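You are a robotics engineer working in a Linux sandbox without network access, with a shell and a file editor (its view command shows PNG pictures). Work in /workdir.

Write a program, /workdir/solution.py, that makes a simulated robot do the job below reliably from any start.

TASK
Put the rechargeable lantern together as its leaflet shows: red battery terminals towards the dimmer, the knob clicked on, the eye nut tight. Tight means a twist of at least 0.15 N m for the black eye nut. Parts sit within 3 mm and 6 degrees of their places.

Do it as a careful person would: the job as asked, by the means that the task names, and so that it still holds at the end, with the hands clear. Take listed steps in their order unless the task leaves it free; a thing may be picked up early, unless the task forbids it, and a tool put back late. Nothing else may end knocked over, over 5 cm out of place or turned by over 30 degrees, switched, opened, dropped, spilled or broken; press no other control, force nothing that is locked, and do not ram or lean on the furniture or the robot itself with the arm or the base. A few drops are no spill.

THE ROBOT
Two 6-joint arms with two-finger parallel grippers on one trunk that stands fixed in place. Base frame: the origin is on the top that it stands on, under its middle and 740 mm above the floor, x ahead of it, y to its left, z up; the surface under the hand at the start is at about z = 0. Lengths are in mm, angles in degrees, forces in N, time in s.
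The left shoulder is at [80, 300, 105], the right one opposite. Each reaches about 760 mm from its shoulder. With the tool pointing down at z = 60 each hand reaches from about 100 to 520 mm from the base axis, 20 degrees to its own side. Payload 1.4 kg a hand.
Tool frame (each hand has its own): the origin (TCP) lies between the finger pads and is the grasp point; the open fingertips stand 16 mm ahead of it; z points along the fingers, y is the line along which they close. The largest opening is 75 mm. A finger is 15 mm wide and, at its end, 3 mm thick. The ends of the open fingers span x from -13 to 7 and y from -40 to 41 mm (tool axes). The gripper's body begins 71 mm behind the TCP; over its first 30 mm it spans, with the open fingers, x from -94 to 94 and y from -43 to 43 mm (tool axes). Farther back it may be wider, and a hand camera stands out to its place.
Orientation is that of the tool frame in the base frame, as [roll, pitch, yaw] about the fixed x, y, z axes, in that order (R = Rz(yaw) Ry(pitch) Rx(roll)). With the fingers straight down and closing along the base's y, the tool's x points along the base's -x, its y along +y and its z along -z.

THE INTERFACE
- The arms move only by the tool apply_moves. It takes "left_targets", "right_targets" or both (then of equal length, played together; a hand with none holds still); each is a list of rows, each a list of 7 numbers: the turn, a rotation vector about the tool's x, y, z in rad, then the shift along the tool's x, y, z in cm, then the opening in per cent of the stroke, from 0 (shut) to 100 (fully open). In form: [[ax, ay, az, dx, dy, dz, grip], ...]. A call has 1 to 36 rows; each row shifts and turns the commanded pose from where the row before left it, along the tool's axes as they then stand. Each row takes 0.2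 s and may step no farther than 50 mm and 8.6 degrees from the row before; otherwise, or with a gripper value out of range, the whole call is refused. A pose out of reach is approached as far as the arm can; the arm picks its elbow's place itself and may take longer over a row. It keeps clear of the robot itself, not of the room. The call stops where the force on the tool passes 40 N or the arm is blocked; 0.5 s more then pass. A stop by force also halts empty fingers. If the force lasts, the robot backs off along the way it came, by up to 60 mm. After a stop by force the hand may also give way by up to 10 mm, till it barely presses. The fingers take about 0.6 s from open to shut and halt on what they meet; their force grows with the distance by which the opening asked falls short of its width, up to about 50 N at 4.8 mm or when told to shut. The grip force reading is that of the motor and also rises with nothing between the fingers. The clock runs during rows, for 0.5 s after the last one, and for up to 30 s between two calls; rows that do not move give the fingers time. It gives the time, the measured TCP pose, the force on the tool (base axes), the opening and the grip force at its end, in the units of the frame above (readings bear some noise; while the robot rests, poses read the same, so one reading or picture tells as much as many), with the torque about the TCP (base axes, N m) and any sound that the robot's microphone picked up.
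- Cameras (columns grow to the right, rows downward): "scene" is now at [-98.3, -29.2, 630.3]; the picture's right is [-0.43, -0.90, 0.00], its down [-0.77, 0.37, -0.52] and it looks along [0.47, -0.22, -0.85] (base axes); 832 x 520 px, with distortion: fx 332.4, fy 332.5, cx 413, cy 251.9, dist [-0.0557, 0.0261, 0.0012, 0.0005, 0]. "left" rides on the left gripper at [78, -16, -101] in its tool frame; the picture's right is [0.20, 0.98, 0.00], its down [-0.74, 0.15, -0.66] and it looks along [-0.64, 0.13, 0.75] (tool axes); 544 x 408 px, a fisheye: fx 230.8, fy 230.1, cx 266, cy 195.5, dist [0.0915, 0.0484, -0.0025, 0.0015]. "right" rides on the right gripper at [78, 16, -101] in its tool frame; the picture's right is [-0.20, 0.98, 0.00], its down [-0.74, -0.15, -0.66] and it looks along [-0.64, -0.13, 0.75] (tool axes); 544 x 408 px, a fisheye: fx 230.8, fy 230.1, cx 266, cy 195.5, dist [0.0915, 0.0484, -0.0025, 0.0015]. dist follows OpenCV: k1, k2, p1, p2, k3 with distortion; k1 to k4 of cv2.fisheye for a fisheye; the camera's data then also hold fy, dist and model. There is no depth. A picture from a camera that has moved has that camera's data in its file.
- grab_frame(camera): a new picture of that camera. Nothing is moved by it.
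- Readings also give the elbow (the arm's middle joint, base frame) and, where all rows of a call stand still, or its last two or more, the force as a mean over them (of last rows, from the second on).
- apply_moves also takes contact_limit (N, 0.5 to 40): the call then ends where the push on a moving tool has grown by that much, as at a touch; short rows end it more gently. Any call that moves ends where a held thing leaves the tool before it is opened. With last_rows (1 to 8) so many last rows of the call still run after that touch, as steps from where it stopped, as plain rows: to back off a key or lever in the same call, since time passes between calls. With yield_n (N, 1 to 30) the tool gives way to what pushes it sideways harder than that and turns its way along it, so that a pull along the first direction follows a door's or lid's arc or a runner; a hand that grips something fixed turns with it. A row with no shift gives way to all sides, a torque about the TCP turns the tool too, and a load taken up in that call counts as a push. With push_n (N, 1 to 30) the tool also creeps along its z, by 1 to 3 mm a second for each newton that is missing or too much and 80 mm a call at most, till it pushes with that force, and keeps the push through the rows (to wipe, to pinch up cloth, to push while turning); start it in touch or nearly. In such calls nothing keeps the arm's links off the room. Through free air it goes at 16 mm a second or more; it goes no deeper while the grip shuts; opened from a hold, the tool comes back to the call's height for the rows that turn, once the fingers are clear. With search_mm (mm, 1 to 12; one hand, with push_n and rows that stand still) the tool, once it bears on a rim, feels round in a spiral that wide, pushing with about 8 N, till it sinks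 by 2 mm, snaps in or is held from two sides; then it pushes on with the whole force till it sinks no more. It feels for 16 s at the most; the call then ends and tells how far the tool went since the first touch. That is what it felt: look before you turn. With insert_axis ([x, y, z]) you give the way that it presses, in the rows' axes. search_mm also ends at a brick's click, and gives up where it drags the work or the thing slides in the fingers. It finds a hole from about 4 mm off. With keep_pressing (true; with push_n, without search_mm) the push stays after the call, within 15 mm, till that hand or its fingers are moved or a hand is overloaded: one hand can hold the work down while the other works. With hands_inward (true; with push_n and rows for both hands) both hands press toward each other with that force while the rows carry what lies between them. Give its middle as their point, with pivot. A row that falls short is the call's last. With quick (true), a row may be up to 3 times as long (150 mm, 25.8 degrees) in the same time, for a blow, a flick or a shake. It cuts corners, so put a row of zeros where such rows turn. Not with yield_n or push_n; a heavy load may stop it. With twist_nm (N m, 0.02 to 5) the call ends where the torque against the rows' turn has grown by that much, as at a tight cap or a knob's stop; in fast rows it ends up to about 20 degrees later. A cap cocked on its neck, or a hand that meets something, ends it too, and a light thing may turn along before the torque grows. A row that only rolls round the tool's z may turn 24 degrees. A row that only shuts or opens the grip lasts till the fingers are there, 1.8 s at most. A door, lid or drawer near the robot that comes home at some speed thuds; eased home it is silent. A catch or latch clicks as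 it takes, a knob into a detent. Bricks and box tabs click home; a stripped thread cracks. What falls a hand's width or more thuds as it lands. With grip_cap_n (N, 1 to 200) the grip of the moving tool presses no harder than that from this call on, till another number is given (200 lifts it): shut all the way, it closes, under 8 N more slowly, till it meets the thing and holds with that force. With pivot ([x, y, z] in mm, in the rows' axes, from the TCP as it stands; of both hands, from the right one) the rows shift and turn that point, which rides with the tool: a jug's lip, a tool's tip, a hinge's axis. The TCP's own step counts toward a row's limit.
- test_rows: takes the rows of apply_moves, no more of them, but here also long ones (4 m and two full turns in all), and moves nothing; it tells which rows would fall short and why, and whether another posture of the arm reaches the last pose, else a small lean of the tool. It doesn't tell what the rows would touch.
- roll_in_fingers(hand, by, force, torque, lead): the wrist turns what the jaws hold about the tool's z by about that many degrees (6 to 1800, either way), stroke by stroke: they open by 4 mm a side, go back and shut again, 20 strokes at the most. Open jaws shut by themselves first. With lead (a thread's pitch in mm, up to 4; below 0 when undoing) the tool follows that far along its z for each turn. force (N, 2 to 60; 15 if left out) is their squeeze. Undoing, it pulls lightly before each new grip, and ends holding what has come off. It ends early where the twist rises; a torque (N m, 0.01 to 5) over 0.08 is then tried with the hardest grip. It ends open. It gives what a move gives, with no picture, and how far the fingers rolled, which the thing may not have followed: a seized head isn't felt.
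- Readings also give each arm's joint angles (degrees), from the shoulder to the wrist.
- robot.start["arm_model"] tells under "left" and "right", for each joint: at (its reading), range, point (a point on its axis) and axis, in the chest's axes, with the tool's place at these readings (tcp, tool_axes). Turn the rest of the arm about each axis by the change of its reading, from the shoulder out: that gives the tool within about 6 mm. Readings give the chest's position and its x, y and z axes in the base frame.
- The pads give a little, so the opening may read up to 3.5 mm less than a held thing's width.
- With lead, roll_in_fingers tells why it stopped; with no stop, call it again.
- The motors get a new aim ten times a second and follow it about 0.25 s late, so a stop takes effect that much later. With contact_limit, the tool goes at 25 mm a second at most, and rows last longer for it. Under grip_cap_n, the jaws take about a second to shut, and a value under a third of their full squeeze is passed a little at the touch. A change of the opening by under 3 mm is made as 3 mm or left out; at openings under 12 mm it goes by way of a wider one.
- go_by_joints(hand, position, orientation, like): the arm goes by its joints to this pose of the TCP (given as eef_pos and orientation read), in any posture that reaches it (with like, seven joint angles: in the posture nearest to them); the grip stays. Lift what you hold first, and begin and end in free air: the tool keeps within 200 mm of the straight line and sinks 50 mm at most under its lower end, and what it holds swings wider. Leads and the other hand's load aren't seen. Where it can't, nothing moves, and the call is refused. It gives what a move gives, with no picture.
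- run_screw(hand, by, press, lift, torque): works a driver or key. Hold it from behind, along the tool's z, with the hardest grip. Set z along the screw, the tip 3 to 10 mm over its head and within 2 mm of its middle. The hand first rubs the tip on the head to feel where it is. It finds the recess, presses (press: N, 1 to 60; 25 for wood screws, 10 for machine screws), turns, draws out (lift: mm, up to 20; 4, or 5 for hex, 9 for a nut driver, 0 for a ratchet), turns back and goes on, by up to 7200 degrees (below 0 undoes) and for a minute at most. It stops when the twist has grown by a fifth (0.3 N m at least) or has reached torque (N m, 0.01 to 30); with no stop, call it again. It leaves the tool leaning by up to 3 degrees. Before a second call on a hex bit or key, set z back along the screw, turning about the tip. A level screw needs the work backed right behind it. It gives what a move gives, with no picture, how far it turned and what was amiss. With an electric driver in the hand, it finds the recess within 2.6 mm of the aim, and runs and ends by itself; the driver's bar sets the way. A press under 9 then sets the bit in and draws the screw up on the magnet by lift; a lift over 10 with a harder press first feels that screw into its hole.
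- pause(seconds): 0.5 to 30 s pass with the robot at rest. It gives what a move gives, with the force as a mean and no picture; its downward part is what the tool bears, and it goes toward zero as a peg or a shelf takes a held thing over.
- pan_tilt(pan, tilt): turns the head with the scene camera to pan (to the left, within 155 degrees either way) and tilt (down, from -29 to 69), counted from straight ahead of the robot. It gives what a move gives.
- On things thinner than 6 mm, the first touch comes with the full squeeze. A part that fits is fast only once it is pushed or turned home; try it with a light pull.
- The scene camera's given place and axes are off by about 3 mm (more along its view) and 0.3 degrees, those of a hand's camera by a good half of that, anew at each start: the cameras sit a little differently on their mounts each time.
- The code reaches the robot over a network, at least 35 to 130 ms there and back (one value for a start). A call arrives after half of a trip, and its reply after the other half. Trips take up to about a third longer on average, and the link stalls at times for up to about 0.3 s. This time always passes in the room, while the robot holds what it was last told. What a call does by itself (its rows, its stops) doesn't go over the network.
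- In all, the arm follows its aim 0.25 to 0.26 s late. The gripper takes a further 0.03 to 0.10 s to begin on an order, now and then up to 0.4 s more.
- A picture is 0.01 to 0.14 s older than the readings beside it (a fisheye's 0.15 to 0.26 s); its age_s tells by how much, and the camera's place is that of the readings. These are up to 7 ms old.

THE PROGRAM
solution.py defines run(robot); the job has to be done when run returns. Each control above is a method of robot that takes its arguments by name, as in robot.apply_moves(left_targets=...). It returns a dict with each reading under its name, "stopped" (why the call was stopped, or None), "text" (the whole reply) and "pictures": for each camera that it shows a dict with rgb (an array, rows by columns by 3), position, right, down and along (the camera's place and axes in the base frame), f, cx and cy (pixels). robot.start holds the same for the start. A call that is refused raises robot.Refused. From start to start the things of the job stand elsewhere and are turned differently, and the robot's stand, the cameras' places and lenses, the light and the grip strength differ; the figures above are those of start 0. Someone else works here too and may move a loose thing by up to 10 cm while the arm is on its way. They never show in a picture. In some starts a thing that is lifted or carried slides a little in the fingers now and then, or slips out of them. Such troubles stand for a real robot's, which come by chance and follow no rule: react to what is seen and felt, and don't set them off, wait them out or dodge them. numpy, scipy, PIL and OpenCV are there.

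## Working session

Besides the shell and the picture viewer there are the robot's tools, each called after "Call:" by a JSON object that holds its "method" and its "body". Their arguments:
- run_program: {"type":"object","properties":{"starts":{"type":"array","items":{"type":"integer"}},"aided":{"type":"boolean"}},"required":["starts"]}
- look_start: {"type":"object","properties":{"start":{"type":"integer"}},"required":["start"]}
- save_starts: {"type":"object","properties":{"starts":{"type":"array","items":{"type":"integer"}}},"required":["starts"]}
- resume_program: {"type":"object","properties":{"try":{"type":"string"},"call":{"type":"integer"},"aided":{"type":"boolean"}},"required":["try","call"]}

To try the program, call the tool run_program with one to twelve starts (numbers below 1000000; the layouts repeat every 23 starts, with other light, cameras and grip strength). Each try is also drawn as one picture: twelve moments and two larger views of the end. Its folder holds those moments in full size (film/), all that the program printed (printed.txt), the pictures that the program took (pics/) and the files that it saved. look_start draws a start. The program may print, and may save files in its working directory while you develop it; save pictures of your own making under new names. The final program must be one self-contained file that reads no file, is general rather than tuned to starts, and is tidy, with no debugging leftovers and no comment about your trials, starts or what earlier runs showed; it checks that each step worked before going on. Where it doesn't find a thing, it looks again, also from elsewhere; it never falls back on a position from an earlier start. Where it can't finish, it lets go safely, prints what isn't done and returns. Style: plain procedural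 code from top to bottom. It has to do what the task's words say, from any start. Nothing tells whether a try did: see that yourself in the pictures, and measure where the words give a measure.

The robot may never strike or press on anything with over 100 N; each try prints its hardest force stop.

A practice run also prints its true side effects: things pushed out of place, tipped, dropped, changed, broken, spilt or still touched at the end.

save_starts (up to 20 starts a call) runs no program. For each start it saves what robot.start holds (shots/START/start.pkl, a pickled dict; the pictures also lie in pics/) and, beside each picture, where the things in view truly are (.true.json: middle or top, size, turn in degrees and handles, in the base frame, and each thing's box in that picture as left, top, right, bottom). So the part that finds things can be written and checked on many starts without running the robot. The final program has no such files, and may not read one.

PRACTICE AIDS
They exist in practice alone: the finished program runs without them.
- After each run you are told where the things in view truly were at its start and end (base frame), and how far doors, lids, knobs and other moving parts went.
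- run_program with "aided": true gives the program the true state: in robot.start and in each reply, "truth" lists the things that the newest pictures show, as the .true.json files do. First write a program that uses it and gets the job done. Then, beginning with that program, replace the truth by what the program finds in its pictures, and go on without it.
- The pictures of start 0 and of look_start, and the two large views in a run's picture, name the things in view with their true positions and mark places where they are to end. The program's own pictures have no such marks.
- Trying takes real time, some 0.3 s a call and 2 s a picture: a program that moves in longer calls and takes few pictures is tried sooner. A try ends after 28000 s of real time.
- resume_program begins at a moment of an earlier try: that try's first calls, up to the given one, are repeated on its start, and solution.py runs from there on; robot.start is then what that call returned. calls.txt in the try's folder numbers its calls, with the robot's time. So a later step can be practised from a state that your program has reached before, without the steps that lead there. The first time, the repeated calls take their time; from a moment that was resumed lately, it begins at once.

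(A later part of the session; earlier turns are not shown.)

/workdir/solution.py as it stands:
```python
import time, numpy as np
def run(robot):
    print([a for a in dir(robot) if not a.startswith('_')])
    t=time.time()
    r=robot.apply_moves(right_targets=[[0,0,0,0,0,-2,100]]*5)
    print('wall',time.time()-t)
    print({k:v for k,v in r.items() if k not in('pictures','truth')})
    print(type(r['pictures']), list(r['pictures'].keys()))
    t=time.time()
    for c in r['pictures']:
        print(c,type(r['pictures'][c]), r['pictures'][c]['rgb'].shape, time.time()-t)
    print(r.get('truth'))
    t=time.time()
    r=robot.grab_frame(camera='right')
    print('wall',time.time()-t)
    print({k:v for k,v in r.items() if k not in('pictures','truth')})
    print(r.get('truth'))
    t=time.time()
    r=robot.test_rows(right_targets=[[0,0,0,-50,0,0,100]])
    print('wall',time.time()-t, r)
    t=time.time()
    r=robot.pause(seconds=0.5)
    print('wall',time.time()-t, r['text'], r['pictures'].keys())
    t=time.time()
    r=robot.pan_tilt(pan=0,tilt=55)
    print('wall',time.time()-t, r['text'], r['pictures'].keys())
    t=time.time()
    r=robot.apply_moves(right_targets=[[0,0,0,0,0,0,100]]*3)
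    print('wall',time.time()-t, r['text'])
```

```bash
cd /workdir; cat > dev/x0.py <<'EOF'
import numpy as np, pickle, math
from scipy.spatial.transform import Rotation as Rot
np.set_printoptions(precision=2,suppress=True,linewidth=160)
SIDE={'right':1,'left':-1}
def Rx(a):
    c,s=math.cos(math.radians(a)),math.sin(math.radians(a)); return np.array([[1,0,0],[0,c,-s],[0,s,c]])
def Ry(a):
    c,s=math.cos(math.radians(a)),math.sin(math.radians(a)); return np.array([[c,0,s],[0,1,0],[-s,0,c]])
def Rz(a):
    c,s=math.cos(math.radians(a)),math.sin(math.radians(a)); return np.array([[c,-s,0],[s,c,0],[0,0,1]])
def pose(R,p):
    T=np.eye(4);T[:3,:3]=R;T[:3,3]=p;return T
inv=np.linalg.inv
LO=np.array([-148,-88,2,-88,2,-118.]);HI=np.array([173,118,175,88,178,118.])
def fk(h,q):
    s=SIDE[h];A=Rz(s*q[0]);ph=q[1]+q[2]+q[3]
    W=np.array([60,-300*s,0])+A@(np.array([20,0,105])+Ry(q[1])@[0,0,264]+Ry(q[1]+q[2])@[-60,0,245]+Ry(ph)@[0,0,74])
    R=A@Ry(ph)@Rx(s*(q[4]-90))@Rz(s*q[5])
    return pose(R,W+R@[44,0,166.3])
def ik(h,T):
    s=SIDE[h];R=T[:3,:3];W=T[:3,3]-R@[44,0,166.3]-[60,-300*s,105]
    a=math.degrees(math.atan2(W[1],W[0]));M=Rz(-a)@R
    b=math.degrees(math.asin(-M[1,2]));ph=math.degrees(math.atan2(M[0,2],M[2,2]))%360;c=math.degrees(math.atan2(M[1,0],M[1,1]))
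    x=math.hypot(W[0],W[1])-20-74*math.sin(math.radians(ph));z=W[2]-74*math.cos(math.radians(ph))
    L1,L2=264,math.hypot(60,245);d=math.hypot(x,z)
    k=(d*d-L1*L1-L2*L2)/(2*L1*L2)
    if abs(k)>1:return None
    e=math.acos(k);q2=math.degrees(math.atan2(x,z)-math.atan2(L2*math.sin(e),L1+L2*math.cos(e)));q3=math.degrees(e+math.atan2(60,245))
    return np.array([s*a,q2,q3,ph-q2-q3,90+s*b,s*c])
def margin(q): return -99 if q is None else min((q-LO).min(),(HI-q).min())
def down(yaw,tilt=0):
    "tool x points to azimuth yaw; tilt>0 raises tool x (camera side up)"
    return Rz(yaw+180)@Ry(180)@Ry(tilt)
def meas(r,h): return pose(Rot.from_euler('xyz',r[h+'_orientation'],degrees=True).as_matrix(),r[h+'_eef_pos'])
def joints(r,h): return np.array(r[h+'_joint angles'])[[0,1,3,4,5,6]]
def diff(A,B):
    D=inv(A)@B; return np.r_[B[:3,3]-A[:3,3],np.degrees(Rot.from_matrix(B[:3,:3]@A[:3,:3].T).as_rotvec())]
S={}
def init(robot):
    S['robot']=robot;S['r']=robot.start
    for h in SIDE: S[h]=meas(robot.start,h);S[h+'g']=robot.start[h+'_finger_gap']/.75
def play(h,Ts,g=None,**kw):
    if g is not None:S[h+'g']=g
    rows=[];C=S[h]
    for T in Ts:
        D=inv(C)@T;rows.append([*map(float,Rot.from_matrix(D[:3,:3]).as_rotvec()),*map(float,D[:3,3]/10),float(min(100,S[h+'g']))]);C=T
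    for i in range(0,len(rows),36):
        r=S['robot'].apply_moves(**{h+'_targets':rows[i:i+36]},**kw);S['r']=r
        for l in r['text'].split('\n'):
            if 'reach' in l or 'stop' in l or 'sound' in l: print('!!',l)
    S[h]=C
    return r
def line(h,T,mm=30,deg=7,still=1,**kw):
    C=S[h];d=diff(C,T);n=max(1,int(np.ceil(max(np.linalg.norm(d[:3])/mm,np.linalg.norm(d[3:])/deg))))
    Ts=[pose(Rot.from_rotvec(np.radians(d[3:])*i/n).as_matrix()@C[:3,:3],C[:3,3]+d[:3]*i/n) for i in range(1,n+1)]
    return play(h,Ts+[T]*still,**kw)
def jmove(h,q,still=1,**kw):
    q0=ik(h,S[h]);q=np.array(q,float);n=1
    while True:
        Ts=[fk(h,q0+(q-q0)*i/n) for i in range(n+1)]
        ds=[diff(a,b) for a,b in zip(Ts,Ts[1:])]
        if max(np.linalg.norm(d[:3]) for d in ds)<40 and max(np.linalg.norm(d[3:]) for d in ds)<8:break
        n+=1
    return play(h,Ts[1:]+[Ts[-1]]*still,**kw)
def grab(c): return S['robot'].grab_frame(camera=c)['pictures'][c]
EOF
python3 - <<'EOF'
import sys; sys.path.insert(0,'/workdir/dev')
from x0 import *
for s in (0,3,19):
    st=pickle.load(open(f'/workdir/shots/{s}/start.pkl','rb'))
    for h in SIDE:
        print(diff(fk(h,joints(st,h)),meas(st,h)), ik(h,meas(st,h))-joints(st,h))
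print(down(180,0), down(180,20))
# max height by tilt/yaw/radius
for tilt in (-30,-15,0,10,20,30,40):
    print('tilt',tilt)
    for r in (150,200,250,300,350,400,450,500,550,600,650):
        out=[]
        for yaw in (180,135,110,90,75,60,45,30):
            zs=[z for z in range(0,400,5) if margin(ik('right',pose(down(yaw,tilt),[60+r,-300,z])))>2]
            out.append(f'{zs[0]:3d}-{zs[-1]:3d}' if zs else '   -   ')
        print('  ',r,' '.join(out))
EOF
cat dev/x0.py > solution.py; cat >> solution.py <<'EOF'
def run(robot):
    init(robot);h='right'
    def rep(tag):
        r=S['r'];print(tag,diff(S[h],meas(r,h)),joints(r,h)-ik(h,S[h]),r[h+'_ft_force'],r['time'])
    T0=pose(down(180),[300,-300,120])
    line(h,T0);rep('a')
    for ax in range(3):
        for d in [1]*8+[-1]*12+[1]*4:
            T=S[h].copy();T[ax,3]+=d;line(h,T,still=0);rep(f'{ax} {d}')
    for i in range(3):
        line(h,pose(down(150,10),[330,-330,130]));rep('b')
        line(h,T0);rep('a')
    for i in range(3):
        play(h,[S[h]]*5);rep('z')
EOF
```

```text
[-0.06 -0.2   0.16 -0.12 -0.04  0.  ] [-0.01 -0.08  0.04 -0.08  0.03 -0.01]
[ 0.13  0.09 -0.12 -0.    0.    0.1 ] [-0.04  0.03 -0.   -0.03 -0.01  0.06]
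[ 0.26  0.08 -0.38  0.03 -0.05  0.1 ] [ 0.03 -0.    0.08 -0.08 -0.06 -0.07]
[-0.26 -0.16 -0.26 -0.07  0.04 -0.1 ] [ 0.01 -0.05  0.13 -0.07 -0.07 -0.09]
[-0.08  0.15  0.32  0.01 -0.   -0.  ] [ 0.02 -0.02 -0.05  0.06 -0.01  0.02]
[-0.29 -0.19  0.14  0.02  0.01 -0.  ] [-0.02 -0.08  0.05  0.02  0.01 -0.02]
[[-1.  0.  0.]
 [ 0.  1. -0.]
 [-0.  0. -1.]] [[-0.94  0.   -0.34]
 [ 0.    1.    0.  ]
 [ 0.34  0.   -0.94]]
tilt -30
   150   0-255   0-195   0-140   0-110    -       -       -       -   
   200   0-280   0-230   0-175   0-130    -       -       -       -   
   250   0-295   0-250   0-190   0-145    -       -       -       -   
   300   0-300   0-255   0-195   0-145    -       -       -       -   
   350   0-290   0-250   0-190   0-135   0- 95    -       -       -   
   400   0-275   0-235   0-175   0-115   0- 70    -       -       -   
   450   0-250   0-210   0-145   0- 80   0- 20    -       -       -   
   500   0-200   0-160   0- 95   0- 10    -       -       -       -   
   550   0-130   0- 75    -       -       -       -       -       -   
   600   0- 10    -       -       -       -       -       -       -   
   650    -       -       -       -       -       -       -       -   
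tilt -15
   150   0-200   0-180   0-155   0-135   0-120    -       -       -   
   200   0-220   0-200   0-175   0-155   0-140    -       -       -   
   250   0-230   0-210   0-185   0-160   0-145    -       -       -   
   300   0-225   0-210   0-185   0-160   0-145    -       -       -   
   350   0-215   0-200   0-175   0-150   0-130    -       -       -   
   400   0-195   0-175   0-150   0-130   0-110    -       -       -   
   450   0-155   0-140   0-115   0- 90   0- 70    -       -       -   
   500   0- 90   0- 75   0- 55   0- 25   0-  5    -       -       -   
   550    -       -       -       -       -       -       -       -   
   600    -       -       -       -       -       -       -       -   
   650    -       -       -       -       -       -       -       -   
tilt 0
   150   0-160   0-155   0-150   0-145   0-140   0-130    -       -   
   200   0-170   0-165   0-165   0-160   0-160   0-155    -       -   
   250   0-170   0-170   0-170   0-170   0-170   0-165    -       -   
   300   0-160   0-160   0-165   0-165   0-170   0-170    -       -   
   350   0-135   0-145   0-150   0-155   0-160   0-160    -       -   
   400   0-100   0-110   0-125   0-135   0-140   0-145    -       -   
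   450   0- 40   0- 60   0- 80   0- 95   0-105   0-115    -       -   
   500    -       -       -      0- 30   0- 50   0- 65    -       -   
   550    -       -       -       -       -       -       -       -   
   600    -       -       -       -       -       -       -       -   
   650    -       -       -       -       -       -       -       -   
tilt 10
   150   0-135   0-135   0-140   0-140   0-140   0-140   0-140    -   
   200   0-135   0-145   0-150   0-160   0-165   0-170    -       -   
   250   0-130   0-140   0-155   0-165   0-175   0-185    -       -   
   300   0-110   0-130   0-150   0-165   0-180   0-190    -       -   
   350   0- 80   0-105   0-130   0-155   0-170   0-190    -       -   
   400   0- 30   0- 65   0-100   0-130   0-155   0-175    -       -   
   450    -       -      0- 50   0- 95   0-125   0-150    -       -   
   500    -       -       -      0- 25   0- 70   0-105    -       -   
   550    -       -       -       -       -      0- 25    -       -   
   600    -       -       -       -       -       -       -       -   
   650    -       -       -       -       -       -       -       -   
tilt 20
   150   0-110   0-120   0-125   0-135   0-140   0-140   0-145   0-150
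   200   0-105   0-120   0-135   0-150   0-165   0-175   0-190    -   
   250   0- 90   0-110   0-135   0-160   0-180   0-200   0-220    -   
   300   0- 60   0- 90   0-130   0-160   0-185   0-210    -       -   
   350   0- 15   0- 60   0-105   0-150   0-185   0-215    -       -   
   400    -      0-  0   0- 70   0-130   0-170   0-205    -       -   
   450    -       -      0- 10   0- 90   0-140   0-180    -       -   
   500    -       -       -      0- 15   0- 90   0-145    -       -   
   550    -       -       -       -       -      0- 75    -       -   
   600    -       -       -       -       -       -       -       -   
   650    -       -       -       -       -       -       -       -   
tilt 30
   150   0- 90   0-100   0-115   0-125   0-135   0-140   0-140   0-145
   200   0- 75   0- 95   0-120   0-145   0-160   0-180   0-200    -   
   250   0- 45   0- 80   0-115   0-150   0-180   0-210   0-240    -   
   300   0-  0   0- 50   0-105   0-155   0-190   0-230    -       -   
   350    -      0-  0   0- 80   0-145   0-190   0-235    -       -   
   400    -       -      0- 35   0-120   0-180   0-230    -       -   
   450    -       -       -      0- 80   0-155   0-215    -       -   
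   500    -       -       -       -      0-105   0-180    -       -   
   550    -       -       -       -       -      0-120    -       -   
   600    -       -       -       -       -       -       -       -   
   650    -       -       -       -       -       -       -       -   
tilt 40
   150   0- 65   0- 80   0-100   0-115   0-125   0-130   0-135   5-130
   200   0- 35   0- 65   0-100   0-130   0-155   0-175   0-205   5-245
   250    -      0- 40   0- 95   0-140   0-175   0-215   0-260    -   
   300    -       -      0- 75   0-140   0-190   0-245   0-300    -   
   350    -       -      0- 40   0-130   0-195   0-255    -       -   
   400    -       -       -      0-105   0-185   0-260    -       -   
   450    -       -       -      0- 60   0-165   0-245    -       -   
   500    -       -       -       -      0-120   0-220    -       -   
   550    -       -       -       -      0-  0   0-165    -       -   
   600    -       -       -       -       -      0- 35    -       -   
   650    -       -       -       -       -       -       -       -   
```

Call:
{"method": "run_program", "body": {"starts": [4]}}

```text
start 4: the program ran to its end; ended at 76 s after 82 calls; force stops 0; side effects: none; picture: runs/005_start4/film.png
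truly, at the start (base frame, mm): lantern base middle [379.0, 8.0, 79.0], turned 116.0 degrees; blue battery middle [521.0, 68.0, 17.0], turned -1.0 degrees; blue battery middle [204.0, -80.0, 17.0], turned -76.0 degrees; dimmer switch middle [460.0, 152.0, 27.0], turned -145.0 degrees; lantern deck middle [317.0, 233.0, 18.0], turned 10.0 degrees; reflector ring middle [494.0, -194.0, 7.0], turned 7.0 degrees; lamp column middle [514.0, -383.0, 32.0], turned 14.0 degrees; clear globe middle [430.0, -122.0, 42.0], turned 44.0 degrees; lantern hood middle [367.0, -311.0, 14.0], turned 141.0 degrees; yellow dimmer knob middle [265.0, 105.0, 8.0], turned -161.0 degrees; black eye nut middle [639.0, -281.0, 15.0], turned -172.0 degrees; lantern leaflet middle [673.0, -3.0, 133.0], turned -80.0 degrees
truly, at the end (base frame, mm): lantern base middle [379.0, 8.0, 79.0], turned 116.0 degrees; blue battery middle [521.0, 68.0, 17.0], turned -1.0 degrees; blue battery middle [204.0, -80.0, 17.0], turned -76.0 degrees; dimmer switch middle [460.0, 152.0, 27.0], turned -145.0 degrees; lantern deck middle [317.0, 233.0, 18.0], turned 10.0 degrees; reflector ring middle [494.0, -194.0, 7.0], turned 7.0 degrees; lamp column middle [514.0, -383.0, 32.0], turned 14.0 degrees; clear globe middle [430.0, -122.0, 42.0], turned 44.0 degrees; lantern hood middle [367.0, -311.0, 14.0], turned 141.0 degrees; yellow dimmer knob middle [265.0, 105.0, 8.0], turned -161.0 degrees; black eye nut middle [639.0, -281.0, 15.0], turned -172.0 degrees; lantern leaflet middle [673.0, -3.0, 133.0], turned -80.0 degrees
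3  0.4  0.1 -0.1] [-0.3  -0.35  0.89 -0.44 -0.4  -0.1 ] [-3.3, -0.8, -1.8] 47.1
2 -1 [-1.7 -0.1 -1.4  0.4  0.1 -0.1] [-0.3  -0.25  0.67 -0.31 -0.4  -0.2 ] [-1.4, -0.2, -1.0] 47.9
2 -1 [-1.6 -0.2 -0.5  0.4 -0.  -0.1] [-0.3  -0.26  0.44 -0.09 -0.4  -0.2 ] [-1.0, 0.1, -0.4] 48.7
2 -1 [-1.5 -0.1  0.5  0.4 -0.  -0.1] [-0.3  -0.36  0.22  0.04 -0.4  -0.2 ] [0.0, -0.7, 0.6] 49.5
2 -1 [-0.8 -0.4  1.5  0.4 -0.1 -0.1] [-0.3  -0.36 -0.01  0.17 -0.4  -0.2 ] [0.4, -0.2, 0.7] 50.3
2 -1 [-0.8 -0.4  2.5  0.4 -0.1 -0.1] [-0.3  -0.37 -0.23  0.4  -0.4  -0.2 ] [0.2, -0.3, 0.0] 51.1
2 -1 [ 0.   0.   1.9  0.4 -0.4 -0.1] [-0.3  -0.37 -0.15  0.12 -0.4  -0.2 ] [1.3, -0.8, 0.7] 51.9
2 -1 [ 0.   0.   2.9  0.4 -0.4 -0.1] [-0.3  -0.38 -0.37  0.35 -0.4  -0.2 ] [1.1, -0.5, 1.4] 52.8
2 -1 [ 0.6 -0.2  3.2  0.4 -0.5 -0.1] [-0.3  -0.28 -0.39  0.28 -0.4  -0.2 ] [-0.6, -1.7, 1.9] 53.6
2 -1 [ 0.3  0.1  2.6  0.4 -0.4 -0.1] [-0.3  -0.29 -0.31  0.2  -0.4  -0.2 ] [-0.5, -0.6, 1.1] 54.4
2 -1 [ 0.6  0.   3.1  0.4 -0.5 -0.1] [-0.3  -0.3  -0.43  0.23 -0.4  -0.2 ] [0.5, -0.8, 2.2] 55.2
2 -1 [ 0.   0.1  3.2  0.4 -0.4 -0.1] [-0.3  -0.41 -0.35  0.36 -0.4  -0.2 ] [0.9, -0.5, 1.4] 56.0
2 -1 [ 0.4  0.   3.7  0.4 -0.5 -0.1] [-0.3  -0.32 -0.46  0.38 -0.4  -0.2 ] [0.6, -1.0, 1.3] 56.8
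2 1 [ 0.4  0.1  2.7  0.4 -0.5 -0.1] [-0.2  -0.41 -0.25  0.16 -0.4  -0.1 ] [0.4, 0.2, 1.0] 57.6
2 1 [ 0.3  0.1  1.7  0.4 -0.5 -0.1] [-0.2  -0.4  -0.03 -0.07 -0.4  -0.2 ] [-0.6, 0.0, 0.3] 58.5
2 1 [ 0.3  0.1  0.8  0.4 -0.5 -0.1] [-0.2  -0.39  0.09 -0.3  -0.4  -0.2 ] [-0.5, 0.4, -0.8] 59.3
2 1 [-0.1  0.1 -0.1  0.4 -0.4 -0.1] [-0.2  -0.38  0.31 -0.42 -0.4  -0.2 ] [-0.8, -0.8, -0.4] 60.1
b [-2.1   0.   -0.5  -0.1  -0.17  0.7 ] [ 0.14 -0.51  0.86 -0.42  0.2  -0.59] [-3.3, 1.3, -1.8] 61.9
a [ 1.  -0.2 -1.   0.5  0.2 -0.6] [-0.4   0.42 -0.09 -0.12 -0.5   0.2 ] [2.7, -0.5, 1.9] 63.7
b [-1.5   0.3  -0.1  -0.27 -0.08  0.43] [ 0.24 -0.41  0.46 -0.22  0.3  -0.19] [0.1, 0.5, -0.3] 65.5
a [ 0.7 -0.5 -0.1  0.4  0.4 -0.7] [-0.4   0.62 -0.49  0.28 -0.4   0.3 ] [3.4, -1.1, 1.3] 67.3
b [-1.8   0.1  -0.4  -0.37 -0.25  0.63] [ 0.24 -0.61  0.76 -0.52  0.4  -0.29] [-3.4, 1.0, -1.2] 69.1
a [ 0.3  0.9 -0.9  0.2  0.4 -0.6] [ 0.    0.42 -0.19  0.08 -0.2   0.6 ] [3.1, -0.5, 1.4] 71.0
z [ 0.2  1.  -0.9  0.2  0.4 -0.6] [ 0.    0.42 -0.19  0.08 -0.2   0.6 ] [3.1, -0.9, 1.2] 72.6
z [ 0.2  1.  -0.9  0.2  0.4 -0.6] [ 0.    0.42 -0.19  0.08 -0.2   0.6 ] [3.0, 0.2, 0.2] 74.2
z [ 0.2  1.  -0.9  0.2  0.4 -0.6] [ 0.    0.42 -0.19  0.08 -0.2   0.6 ] [2.8, -1.2, 0.9] 75.8
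```

```bash
cd /workdir; head -50 runs/005_start4/printed.txt | cut -c1-100
```

```text
a [ 0.9  1.3 -0.8  0.4  0.4 -0.3] [ 0.    0.52 -0.29  0.18 -0.4   0.4 ] [1.6, 1.0, 0.6] 1.6
0 1 [ 0.1  1.3 -0.8  0.4  0.3 -0.3] [ 0.    0.3  -0.17  0.17 -0.4   0.4 ] [3.2, -0.7, 0.8] 2.4
0 1 [-0.9  1.1 -0.8  0.4  0.3 -0.4] [ 0.    0.18  0.06  0.15 -0.4   0.3 ] [1.4, -0.3, 0.7] 3.2
0 1 [-1.8  1.2 -0.8  0.4  0.4 -0.3] [ 0.   -0.03  0.29  0.14 -0.4   0.3 ] [-0.2, 0.2, -0.1] 4.0
0 1 [-2.8  1.2 -0.8  0.4  0.4 -0.3] [ 0.   -0.25  0.52  0.13 -0.4   0.3 ] [-2.5, 0.4, -0.3] 4.8
0 1 [-3.8  1.2 -0.9  0.4  0.4 -0.3] [ 0.   -0.47  0.75  0.11 -0.4   0.3 ] [-2.5, 1.3, -0.1] 5.7
0 1 [-4.3  1.4 -1.2  0.4  0.5 -0.4] [ 0.   -0.49  0.89  0.1  -0.4   0.3 ] [-2.2, 1.0, -1.7] 6.5
0 1 [-4.3  1.5 -0.6  0.4  0.3 -0.3] [ 0.   -0.6   0.82  0.08 -0.4   0.3 ] [-2.9, -0.3, -0.8] 7.3
0 1 [-3.8  1.4 -0.5  0.4  0.3 -0.3] [ 0.   -0.52  0.75  0.07 -0.4   0.3 ] [-2.5, 0.9, -1.0] 8.1
0 -1 [-2.9  1.2 -0.5  0.4  0.3 -0.3] [ 0.   -0.3   0.52  0.08 -0.4   0.3 ] [-2.2, 0.1, -1.9] 8.9
0 -1 [-1.9  1.3 -0.5  0.4  0.3 -0.3] [ 0.   -0.09  0.29  0.1  -0.4   0.3 ] [-1.6, 1.0, -0.5] 9.7
0 -1 [-1.   1.4 -0.4  0.4  0.3 -0.3] [ 0.    0.13  0.15  0.11 -0.4   0.3 ] [0.9, 0.6, 0.0] 10.5
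0 -1 [ 0.   1.2 -0.4  0.4  0.3 -0.3] [ 0.    0.25 -0.08  0.13 -0.4   0.3 ] [2.0, 0.0, 1.3] 11.3
0 -1 [ 1.   1.2 -0.2  0.4  0.2 -0.3] [ 0.    0.47 -0.31  0.14 -0.4   0.3 ] [3.7, 0.2, 2.0] 12.2
0 -1 [ 2.   1.2 -0.2  0.4  0.2 -0.3] [ 0.    0.68 -0.54  0.15 -0.4   0.3 ] [1.9, 0.4, 0.6] 13.0
0 -1 [ 1.7  1.1 -0.7  0.4  0.3 -0.3] [ 0.    0.6  -0.47  0.07 -0.4   0.3 ] [1.9, 0.7, 1.8] 13.8
0 -1 [ 1.9  1.2 -0.4  0.4  0.2 -0.3] [ 0.    0.62 -0.49  0.08 -0.4   0.3 ] [3.3, 1.4, 1.4] 14.6
0 -1 [ 1.4  1.4 -0.9  0.4  0.3 -0.3] [ 0.    0.63 -0.42  0.09 -0.4   0.3 ] [2.2, 0.6, 0.9] 15.4
0 -1 [ 1.9  1.3 -0.2  0.4  0.2 -0.3] [ 0.    0.55 -0.45  0.1  -0.4   0.3 ] [3.2, -0.2, 0.7] 16.2
0 -1 [ 1.4  1.2 -0.4  0.4  0.3 -0.3] [ 0.    0.57 -0.47  0.1  -0.4   0.3 ] [2.7, 0.8, 0.8] 17.0
0 -1 [ 0.9  1.3 -0.6  0.4  0.3 -0.3] [ 0.    0.48 -0.29  0.11 -0.4   0.3 ] [2.3, 0.7, 1.0] 17.8
0 1 [-0.2  1.5 -0.6  0.4  0.3 -0.3] [ 0.    0.27 -0.07  0.1  -0.4   0.3 ] [0.4, 0.6, 0.8] 18.6
0 1 [-0.9  1.4 -0.7  0.4  0.3 -0.3] [ 0.    0.05  0.15  0.1  -0.4   0.3 ] [1.1, 0.9, 0.2] 19.5
0 1 [-1.9  1.4 -0.7  0.4  0.3 -0.3] [ 0.   -0.17  0.38  0.09 -0.4   0.3 ] [0.0, 0.1, -0.6] 20.3
0 1 [-2.8  1.3 -0.7  0.4  0.3 -0.3] [ 0.   -0.38  0.61  0.08 -0.4   0.3 ] [-2.2, 0.4, -1.2] 21.1
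1 1 [-2.9  0.6 -0.6  0.4  0.3 -0.3] [-0.1  -0.38  0.51  0.08 -0.4   0.1 ] [-2.1, -0.1, 0.2] 21.9
1 1 [-2.8  0.3 -0.7  0.4  0.3 -0.1] [-0.2  -0.39  0.51  0.08 -0.4  -0.1 ] [-2.2, 0.0, -1.0] 22.7
1 1 [-2.7 -0.4 -0.8  0.4  0.2 -0.1] [-0.31 -0.39  0.51  0.08 -0.4  -0.21] [0.2, -0.9, -0.3] 23.5
1 1 [-2.6 -0.6 -0.6  0.4  0.2 -0.1] [-0.31 -0.39  0.51  0.08 -0.4  -0.21] [-1.5, -1.0, -0.1] 24.3
1 1 [-2.8 -0.3 -0.4  0.4  0.3 -0.1] [-0.31 -0.39  0.52  0.08 -0.4  -0.21] [-2.4, -0.3, -1.4] 25.1
1 1 [-2.6 -0.7 -0.7  0.4  0.2 -0.1] [-0.41 -0.3   0.52  0.08 -0.4  -0.31] [-1.8, -1.5, -1.1] 25.9
1 1 [-2.6 -0.4 -0.5  0.4  0.2 -0. ] [-0.31 -0.4   0.53  0.08 -0.4  -0.31] [-1.6, -0.8, -0.9] 26.8
1 1 [-2.9 -0.4 -0.5  0.4  0.2 -0. ] [-0.31 -0.41  0.53  0.08 -0.4  -0.31] [-2.6, -0.2, -0.5] 27.6
1 -1 [-2.9  0.3 -0.5  0.4  0.2 -0.1] [-0.21 -0.4   0.53  0.08 -0.4  -0.11] [-2.5, -0.6, -0.5] 28.4
1 -1 [-2.7  0.8 -0.6  0.4  0.2 -0.2] [-0.11 -0.4   0.52  0.08 -0.4   0.09] [-1.7, 1.2, -1.0] 29.2
1 -1 [-2.6  1.5 -0.6  0.4  0.2 -0.2] [-0.01 -0.39  0.52  0.08 -0.4   0.29] [-1.0, -1.1, -1.1] 30.0
1 -1 [-2.6  1.9 -0.6  0.4  0.2 -0.2] [ 0.09 -0.39  0.51  0.08 -0.4   0.39] [-1.2, -0.7, -0.6] 30.8
1 -1 [-2.6  1.3 -0.5  0.4  0.2 -0.3] [-0.01 -0.39  0.51  0.08 -0.4   0.29] [-1.0, 1.0, -0.1] 31.6
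1 -1 [-2.5  1.8 -0.7  0.4  0.2 -0.3] [ 0.1  -0.39  0.51  0.08 -0.4   0.4 ] [-1.5, 0.8, -0.2] 32.4
1 -1 [-2.6  2.3 -0.7  0.4  0.2 -0.3] [ 0.2  -0.38  0.51  0.08 -0.4   0.5 ] [-0.1, 1.1, -0.3] 33.2
1 -1 [-2.7  2.3 -0.5  0.4  0.2 -0.3] [ 0.2  -0.38  0.51  0.08 -0.4   0.5 ] [-1.3, 1.2, 0.1] 34.1
1 -1 [-2.7  1.7 -0.7  0.4  0.2 -0.4] [ 0.1  -0.38  0.51  0.08 -0.4   0.4 ] [-0.6, -0.4, -1.5] 34.9
1 -1 [-2.5  2.3 -0.7  0.4  0.2 -0.4] [ 0.1  -0.29  0.51  0.08 -0.4   0.5 ] [-1.5, 0.6, -0.5] 35.7
1 -1 [-2.3  2.3 -0.7  0.4  0.2 -0.3] [ 0.21 -0.29  0.51  0.08 -0.4   0.51] [-1.0, 0.9, -0.9] 36.5
1 -1 [-2.5  2.1 -0.6  0.4  0.2 -0.3] [ 0.11 -0.29  0.51  0.08 -0.4   0.41] [-0.4, 0.7, -1.4] 37.3
1 1 [-2.5  1.  -0.6  0.4  0.2 -0.3] [-0.09 -0.29  0.51  0.08 -0.4   0.21] [-1.6, 0.7, -0.9] 38.1
1 1 [-2.5  0.3 -0.6  0.4  0.2 -0.2] [-0.2  -0.29  0.51  0.08 -0.4   0.  ] [-2.2, 1.1, -1.0] 38.9
1 1 [-2.5  0.2 -0.7  0.4  0.3 -0.1] [-0.2  -0.38  0.51  0.08 -0.4  -0.1 ] [-1.8, 0.1, -1.3] 39.8
1 1 [-2.5 -0.6 -0.7  0.4  0.2 -0.1] [-0.4  -0.38  0.51  0.08 -0.4  -0.3 ] [-2.2, -0.5, -1.3] 40.6
2 1 [-2.4 -0.5 -1.4  0.4  0.2 -0.1] [-0.4  -0.38  0.73 -0.15 -0.4  -0.3 ] [-2.2, -0.6, -2.1] 41.4
```

```bash
cd /workdir; cat >> dev/x0.py <<'EOF'
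def project(p,X):
    X=np.asarray(X,float);d=X-p['position'];x,y,z=d@p['right'],d@p['down'],d@p['along'];k=p['dist']
    if p['model']=='fisheye':
        r=np.hypot(x,y)+1e-9;t=np.arctan2(r,z);t2=t*t;s=t*(1+t2*(k[0]+t2*(k[1]+t2*(k[2]+t2*k[3]))))/r;u,v=x*s,y*s
    else:
        a,b=x/z,y/z;r2=a*a+b*b;s=1+r2*(k[0]+r2*(k[1]+r2*k[4]));u=a*s+2*k[2]*a*b+k[3]*(r2+2*a*a);v=b*s+k[2]*(r2+2*b*b)+2*k[3]*a*b
    return np.stack([u*p['f']+p['cx'],v*p['fy']+p['cy']],-1)
LOG=[]
def shot(c,tag,**kw):
    r=S['robot'].grab_frame(camera=c);p=dict(r['pictures'][c])
    LOG.append(dict(tag=tag,cam=c,pic=p,truth=r.get('truth'),read={k:v for k,v in S['r'].items() if k not in('pictures','truth')},**kw))
    pickle.dump(LOG,open('log.pkl','wb'));return p
def best(h,Ts):
    q0=ik(h,S[h]);c=[(min(margin(ik(h,T)),8)-np.abs(ik(h,T)-q0).max()/100,i) for i,T in enumerate(Ts) if margin(ik(h,T))>1]
    return Ts[max(c)[1]] if c else None
def over(h,T):
    "go by a high posture"
    q0=ik(h,S[h]);q1=ik(h,T)
    def up(q): return np.array([q[0],min(q[1],10),75,60,90,q[5]*.5])
    jmove(h,up(q0),still=0);jmove(h,up(q1),still=0);jmove(h,q1,still=2)
EOF
cat dev/x0.py > solution.py; cat >> solution.py <<'EOF'
def run(robot):
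    init(robot);tr={t['name']:t for t in robot.start['truth']}
    for n,h,zs in (('lantern deck','left',(40,60)),('dimmer switch','left',(50,60)),('yellow dimmer knob','left',(25,30)),('blue battery','right',(45,55)),('lantern hood','right',(35,45)),('reflector ring','right',(30,35)),('lamp column','right',(65,90)),('clear globe','right',(95,110))):
        c=np.array(tr[n]['centre']);a=math.degrees(math.atan2(c[1]+300*SIDE[h],c[0]-60))
        for k,(dy,tilt,back) in enumerate(((180,-15,25),(90,25,0),(-90,25,0))):
            R=down(a+dy,tilt);T=pose(R,[c[0],c[1],zs[min(k,1)]+18]-down(a+dy)[:,0]*(30-back*2 if k else 30))
            if margin(ik(h,T))<1: print('no',n,k);continue
            if n=='clear globe' and k: continue
            over(h,T);shot(h,n,at=c)
        q=ik(h,S[h]);jmove(h,[q[0],0,75,60,90,0])
        if n=='yellow dimmer knob': jmove(h,[-20,0,75,60,90,0])
    h='right';c=np.array(tr['lantern base']['centre']);a=math.degrees(math.atan2(c[1]+300,c[0]-60))
    for dy,tilt,z,off in ((180,0,110,70),(180,-20,190,10),(75,30,190,-20),(-75,30,190,-20)):
        T=pose(down(a+dy,tilt),[c[0],c[1],z]+down(a+dy)[:,0]*off)
        if margin(ik(h,T))<1: print('no base',dy);continue
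        over(h,T);shot(h,'base',at=c)
    jmove(h,[20,0,75,60,90,0])
    for x,z in ((500,200),(520,130)):
      for y in (-90,60):
        T=pose(down(190,-25),[x,y,z+40])
        if margin(ik(h,T))<1: print('no leaf');continue
        if z<200 and y>0: continue
        over(h,T);shot(h,'leaflet',at=np.array([620,y,130]))
EOF
```

```text
(no output)
```

Call:
{"method": "run_program", "body": {"starts": [4], "aided": true}}

```text
start 4: the program ran to its end; ended at 174 s after 98 calls; force stops 1, the hardest at 40 N; side effects: none; picture: runs/006_start4/film.png
truly, at the start (base frame, mm): lantern base middle [379.0, 8.0, 79.0], turned 116.0 degrees; blue battery middle [521.0, 68.0, 17.0], turned -1.0 degrees; blue battery middle [204.0, -80.0, 17.0], turned -76.0 degrees; dimmer switch middle [460.0, 152.0, 27.0], turned -145.0 degrees; lantern deck middle [317.0, 233.0, 18.0], turned 10.0 degrees; reflector ring middle [494.0, -194.0, 7.0], turned 7.0 degrees; lamp column middle [514.0, -383.0, 32.0], turned 14.0 degrees; clear globe middle [430.0, -122.0, 42.0], turned 44.0 degrees; lantern hood middle [367.0, -311.0, 14.0], turned 141.0 degrees; yellow dimmer knob middle [265.0, 105.0, 8.0], turned -161.0 degrees; black eye nut middle [639.0, -281.0, 15.0], turned -172.0 degrees; lantern leaflet middle [673.0, -3.0, 133.0], turned -80.0 degrees
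truly, at the end (base frame, mm): lantern base middle [379.0, 8.0, 79.0], turned 116.0 degrees; blue battery middle [521.0, 68.0, 17.0], turned -1.0 degrees; blue battery middle [204.0, -80.0, 17.0], turned -76.0 degrees; dimmer switch middle [460.0, 152.0, 27.0], turned -145.0 degrees; lantern deck middle [317.0, 233.0, 18.0], turned 10.0 degrees; reflector ring middle [494.0, -194.0, 7.0], turned 7.0 degrees; lamp column middle [514.0, -383.0, 32.0], turned 14.0 degrees; clear globe middle [431.0, -122.0, 42.0], turned 44.0 degrees; lantern hood middle [367.0, -407.0, 14.0], turned 129.0 degrees; yellow dimmer knob middle [265.0, 105.0, 8.0], turned -161.0 degrees; black eye nut middle [639.0, -281.0, 15.0], turned -172.0 degrees; lantern leaflet middle [673.0, -3.0, 133.0], turned -80.0 degrees
 hardest at 40 N
!! stops so far: 1, the hardest at 40 N
!! stops so far: 1, the hardest at 40 N
!! stops so far: 1, the hardest at 40 N
!! stops so far: 1, the hardest at 40 N
!! stops so far: 1, the hardest at 40 N
!! stops so far: 1, the hardest at 40 N
!! stops so far: 1, the hardest at 40 N
!! stops so far: 1, the hardest at 40 N
!! stops so far: 1, the hardest at 40 N
!! stops so far: 1, the hardest at 40 N
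!! stops so far: 1, the hardest at 40 N
!! stops so far: 1, the hardest at 40 N
!! stops so far: 1, the hardest at 40 N
!! stops so far: 1, the hardest at 40 N
!! stops so far: 1, the hardest at 40 N
!! stops so far: 1, the hardest at 40 N
!! stops so far: 1, the hardest at 40 N
!! stops so far: 1, the hardest at 40 N
!! stops so far: 1, the hardest at 40 N
!! stops so far: 1, the hardest at 40 N
!! stops so far: 1, the hardest at 40 N
!! stops so far: 1, the hardest at 40 N
!! stops so far: 1, the hardest at 40 N
!! stops so far: 1, the hardest at 40 N
!! stops so far: 1, the hardest at 40 N
!! stops so far: 1, the hardest at 40 N
!! stops so far: 1, the hardest at 40 N
!! stops so far: 1, the hardest at 40 N
!! stops so far: 1, the hardest at 40 N
!! stops so far: 1, the hardest at 40 N
!! stops so far: 1, the hardest at 40 N
!! stops so far: 1, the hardest at 40 N
!! stops so far: 1, the hardest at 40 N
!! stops so far: 1, the hardest at 40 N
!! stops so far: 1, the hardest at 40 N
!! stops so far: 1, the hardest at 40 N
!! stops so far: 1, the hardest at 40 N
!! stops so far: 1, the hardest at 40 N
!! stops so far: 1, the hardest at 40 N
!! stops so far: 1, the hardest at 40 N
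!! stops so far: 1, the hardest at 40 N
!! stops so far: 1, the hardest at 40 N
!! stops so far: 1, the hardest at 40 N
!! stops so far: 1, the hardest at 40 N
!! stops so far: 1, the hardest at 40 N
!! stops so far: 1, the hardest at 40 N
!! stops so far: 1, the hardest at 40 N
no lamp column 1
no lamp column 2
!! stops so far: 1, the hardest at 40 N
!! stops so far: 1, the hardest at 40 N
!! stops so far: 1, the hardest at 40 N
!! stops so far: 1, the hardest at 40 N
no clear globe 1
no clear globe 2
!! stops so far: 1, the hardest at 40 N
!! stops so far: 1, the hardest at 40 N
!! stops so far: 1, the hardest at 40 N
!! stops so far: 1, the hardest at 40 N
!! stops so far: 1, the hardest at 40 N
!! stops so far: 1, the hardest at 40 N
!! stops so far: 1, the hardest at 40 N
no base 75
no base -75
!! stops so far: 1, the hardest at 40 N
no leaf
no leaf
no leaf
no leaf
```

```bash
cd /workdir; sed -i "s/if 'reach' in l or 'stop' in l or 'sound' in l/if 'reach' in l or ('stop' in l and 'so far' not in l) or 'sound' in l/" dev/x0.py; grep -v "so far" runs/006_start4/printed.txt; cat > dev/mont.py <<'EOF'
import sys; sys.path.insert(0,'/workdir/dev')
from x0 import *
import cv2
def montage(ims,cols,path):
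    h=max(i.shape[0] for i in ims);w=max(i.shape[1] for i in ims);rows=(len(ims)+cols-1)//cols
    M=np.zeros((rows*h,cols*w,3),np.uint8)
    for k,i in enumerate(ims): M[k//cols*h:k//cols*h+i.shape[0],k%cols*w:k%cols*w+i.shape[1]]=i
    cv2.imwrite(path,M[:,:,::-1])
def crop(p,uv,half,size,flip=True):
    s=size/(2*half);M=np.array([[s,0,size/2-s*uv[0]],[0,s,size/2-s*uv[1]]])
    im=cv2.warpAffine(p['rgb'],M,(size,size),flags=cv2.INTER_CUBIC)
    return im[::-1,::-1].copy() if flip else im
def label(im,t):
    im=np.ascontiguousarray(im);cv2.putText(im,t,(4,16),cv2.FONT_HERSHEY_SIMPLEX,.5,(255,255,0),1,cv2.LINE_AA);return im
EOF
python3 - <<'EOF'
import sys; sys.path.insert(0,'/workdir/dev')
from mont import *
L=pickle.load(open('/workdir/runs/006_start4/log.pkl','rb'))
ims=[label(e['pic']['rgb'][::-1,::-1].copy(),f"{i} {e['tag']}") for i,e in enumerate(L)]
print(len(L))
montage([cv2.resize(i,None,fx=.7,fy=.7,interpolation=cv2.INTER_AREA) for i in ims],4,'/workdir/tmp/a.png')
EOF
```

```text
!! stopped in row 8 (left hand): the force on the tool passed its limit at 40 N (the readings are from after the stop); the commanded pose is now the measured one
no lamp column 1
no lamp column 2
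no clear globe 1
no clear globe 2
no base 75
no base -75
no leaf
no leaf
no leaf
no leaf
22
```

View /workdir/tmp/a.png

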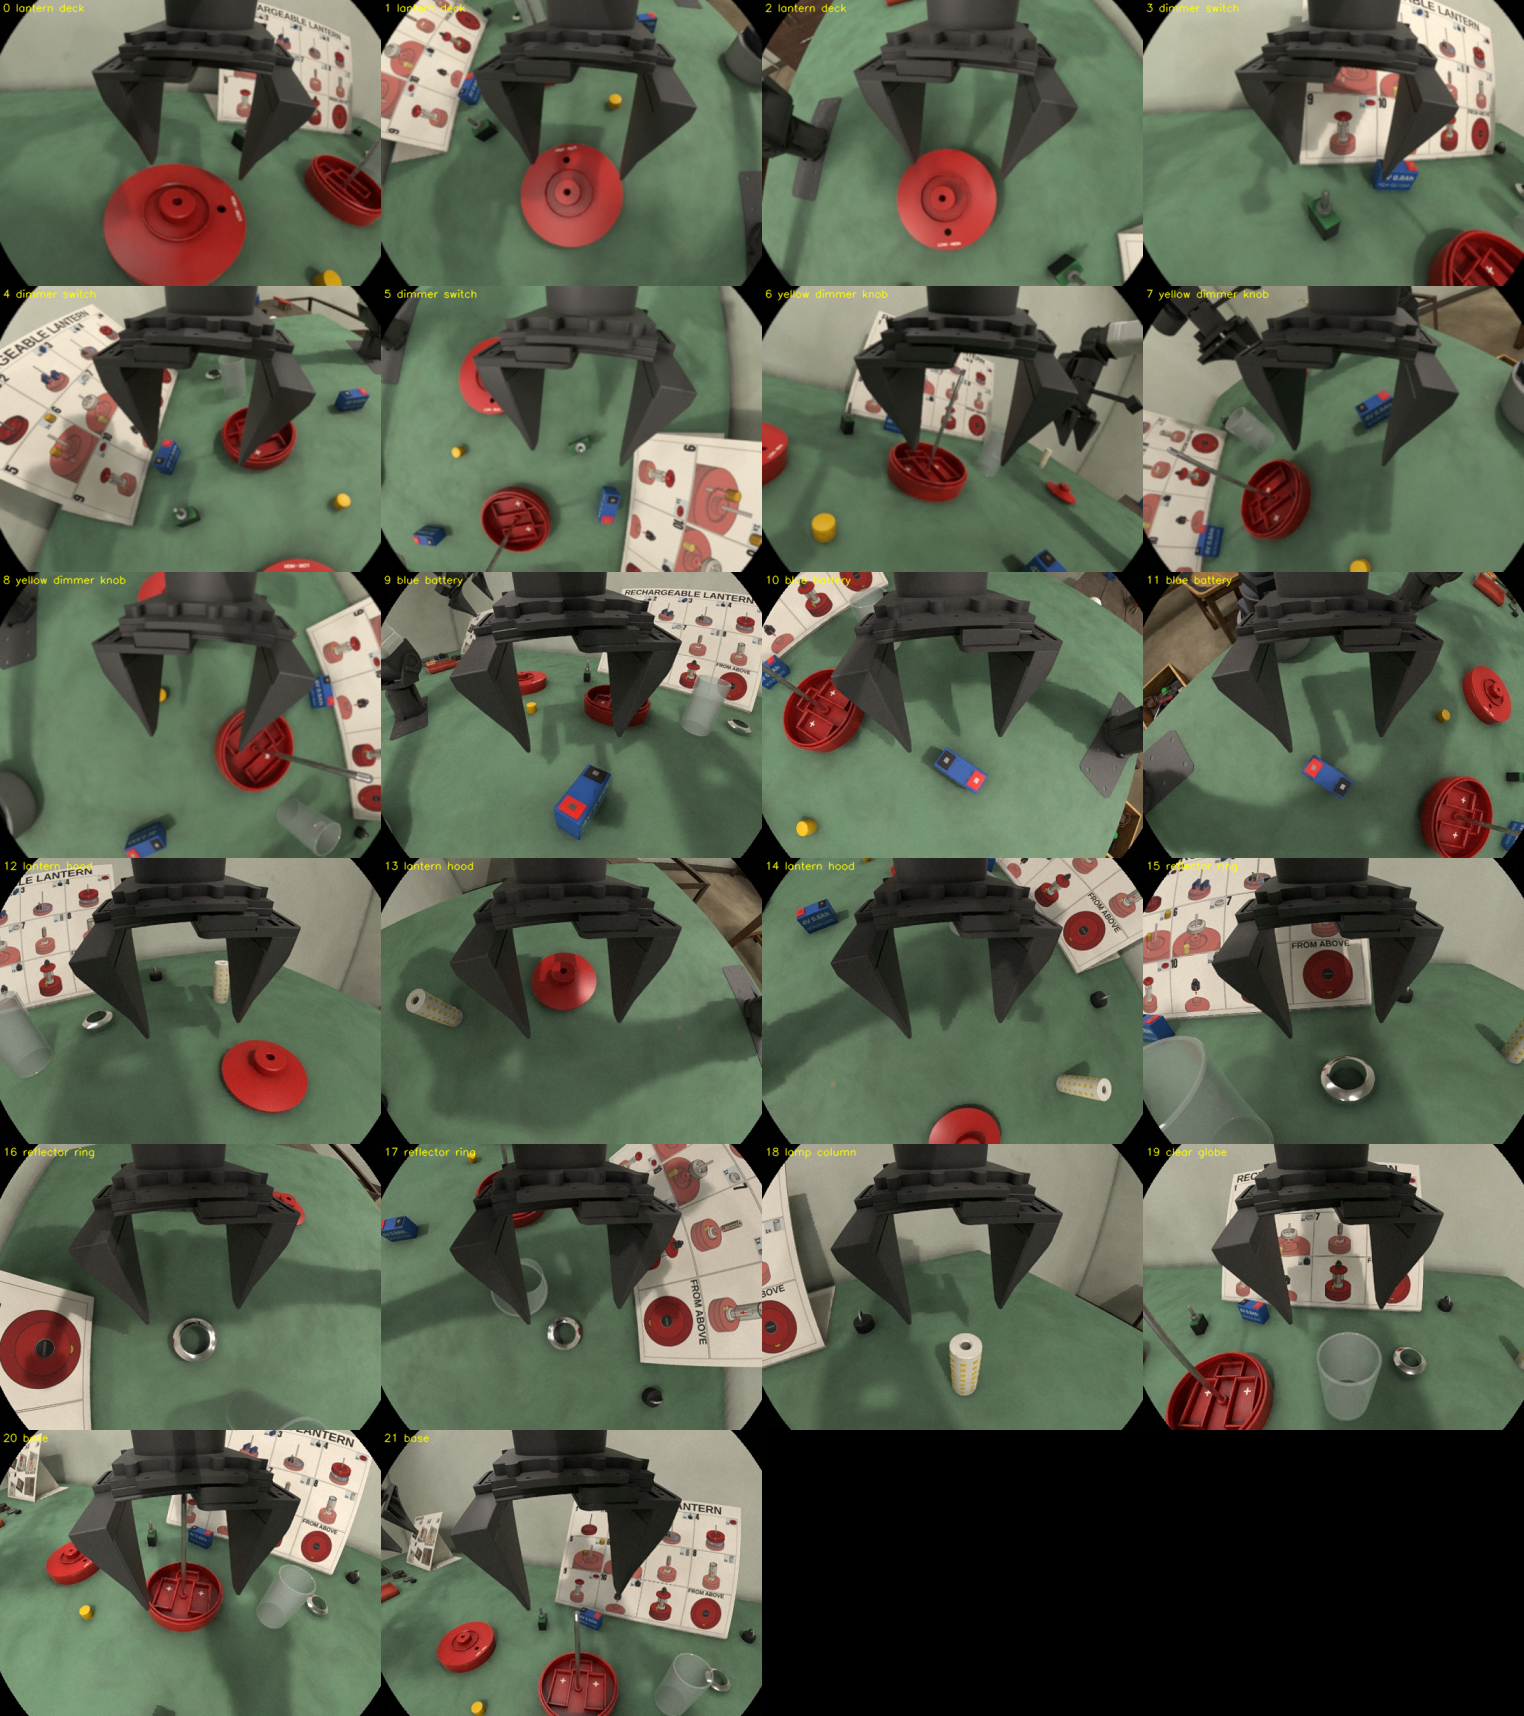

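```bash
cd /workdir; python3 - <<'EOF'
import sys; sys.path.insert(0,'/workdir/dev')
from mont import *
L=pickle.load(open('/workdir/runs/006_start4/log.pkl','rb'))
def c(i,u,v,half):
    uu=543-(u-(i%4)*381)/.7; vv=407-(v-(i//4)*286)/.7
    return label(crop(L[i]['pic'],(uu,vv),half,380),str(i))
ims=[c(21,579,1675,66),c(20,185,1595,62),c(11,1457,815,62),c(8,255,748,64),
c(0,180,215,70),c(1,571,195,80),c(2,946,198,80),c(0,345,195,60),
c(3,1323,215,42),c(5,580,445,28),c(2,1065,268,30),c(6,823,527,28),
c(12,264,1075,68),c(15,1347,1078,45),c(16,194,1339,45),c(18,965,1364,52),
c(19,1348,1375,72),c(18,863,1322,24),c(17,652,1396,24),c(9,582,800,60)]
montage(ims,4,'/workdir/tmp/a.png')
EOF
```

```text
(no output)
```

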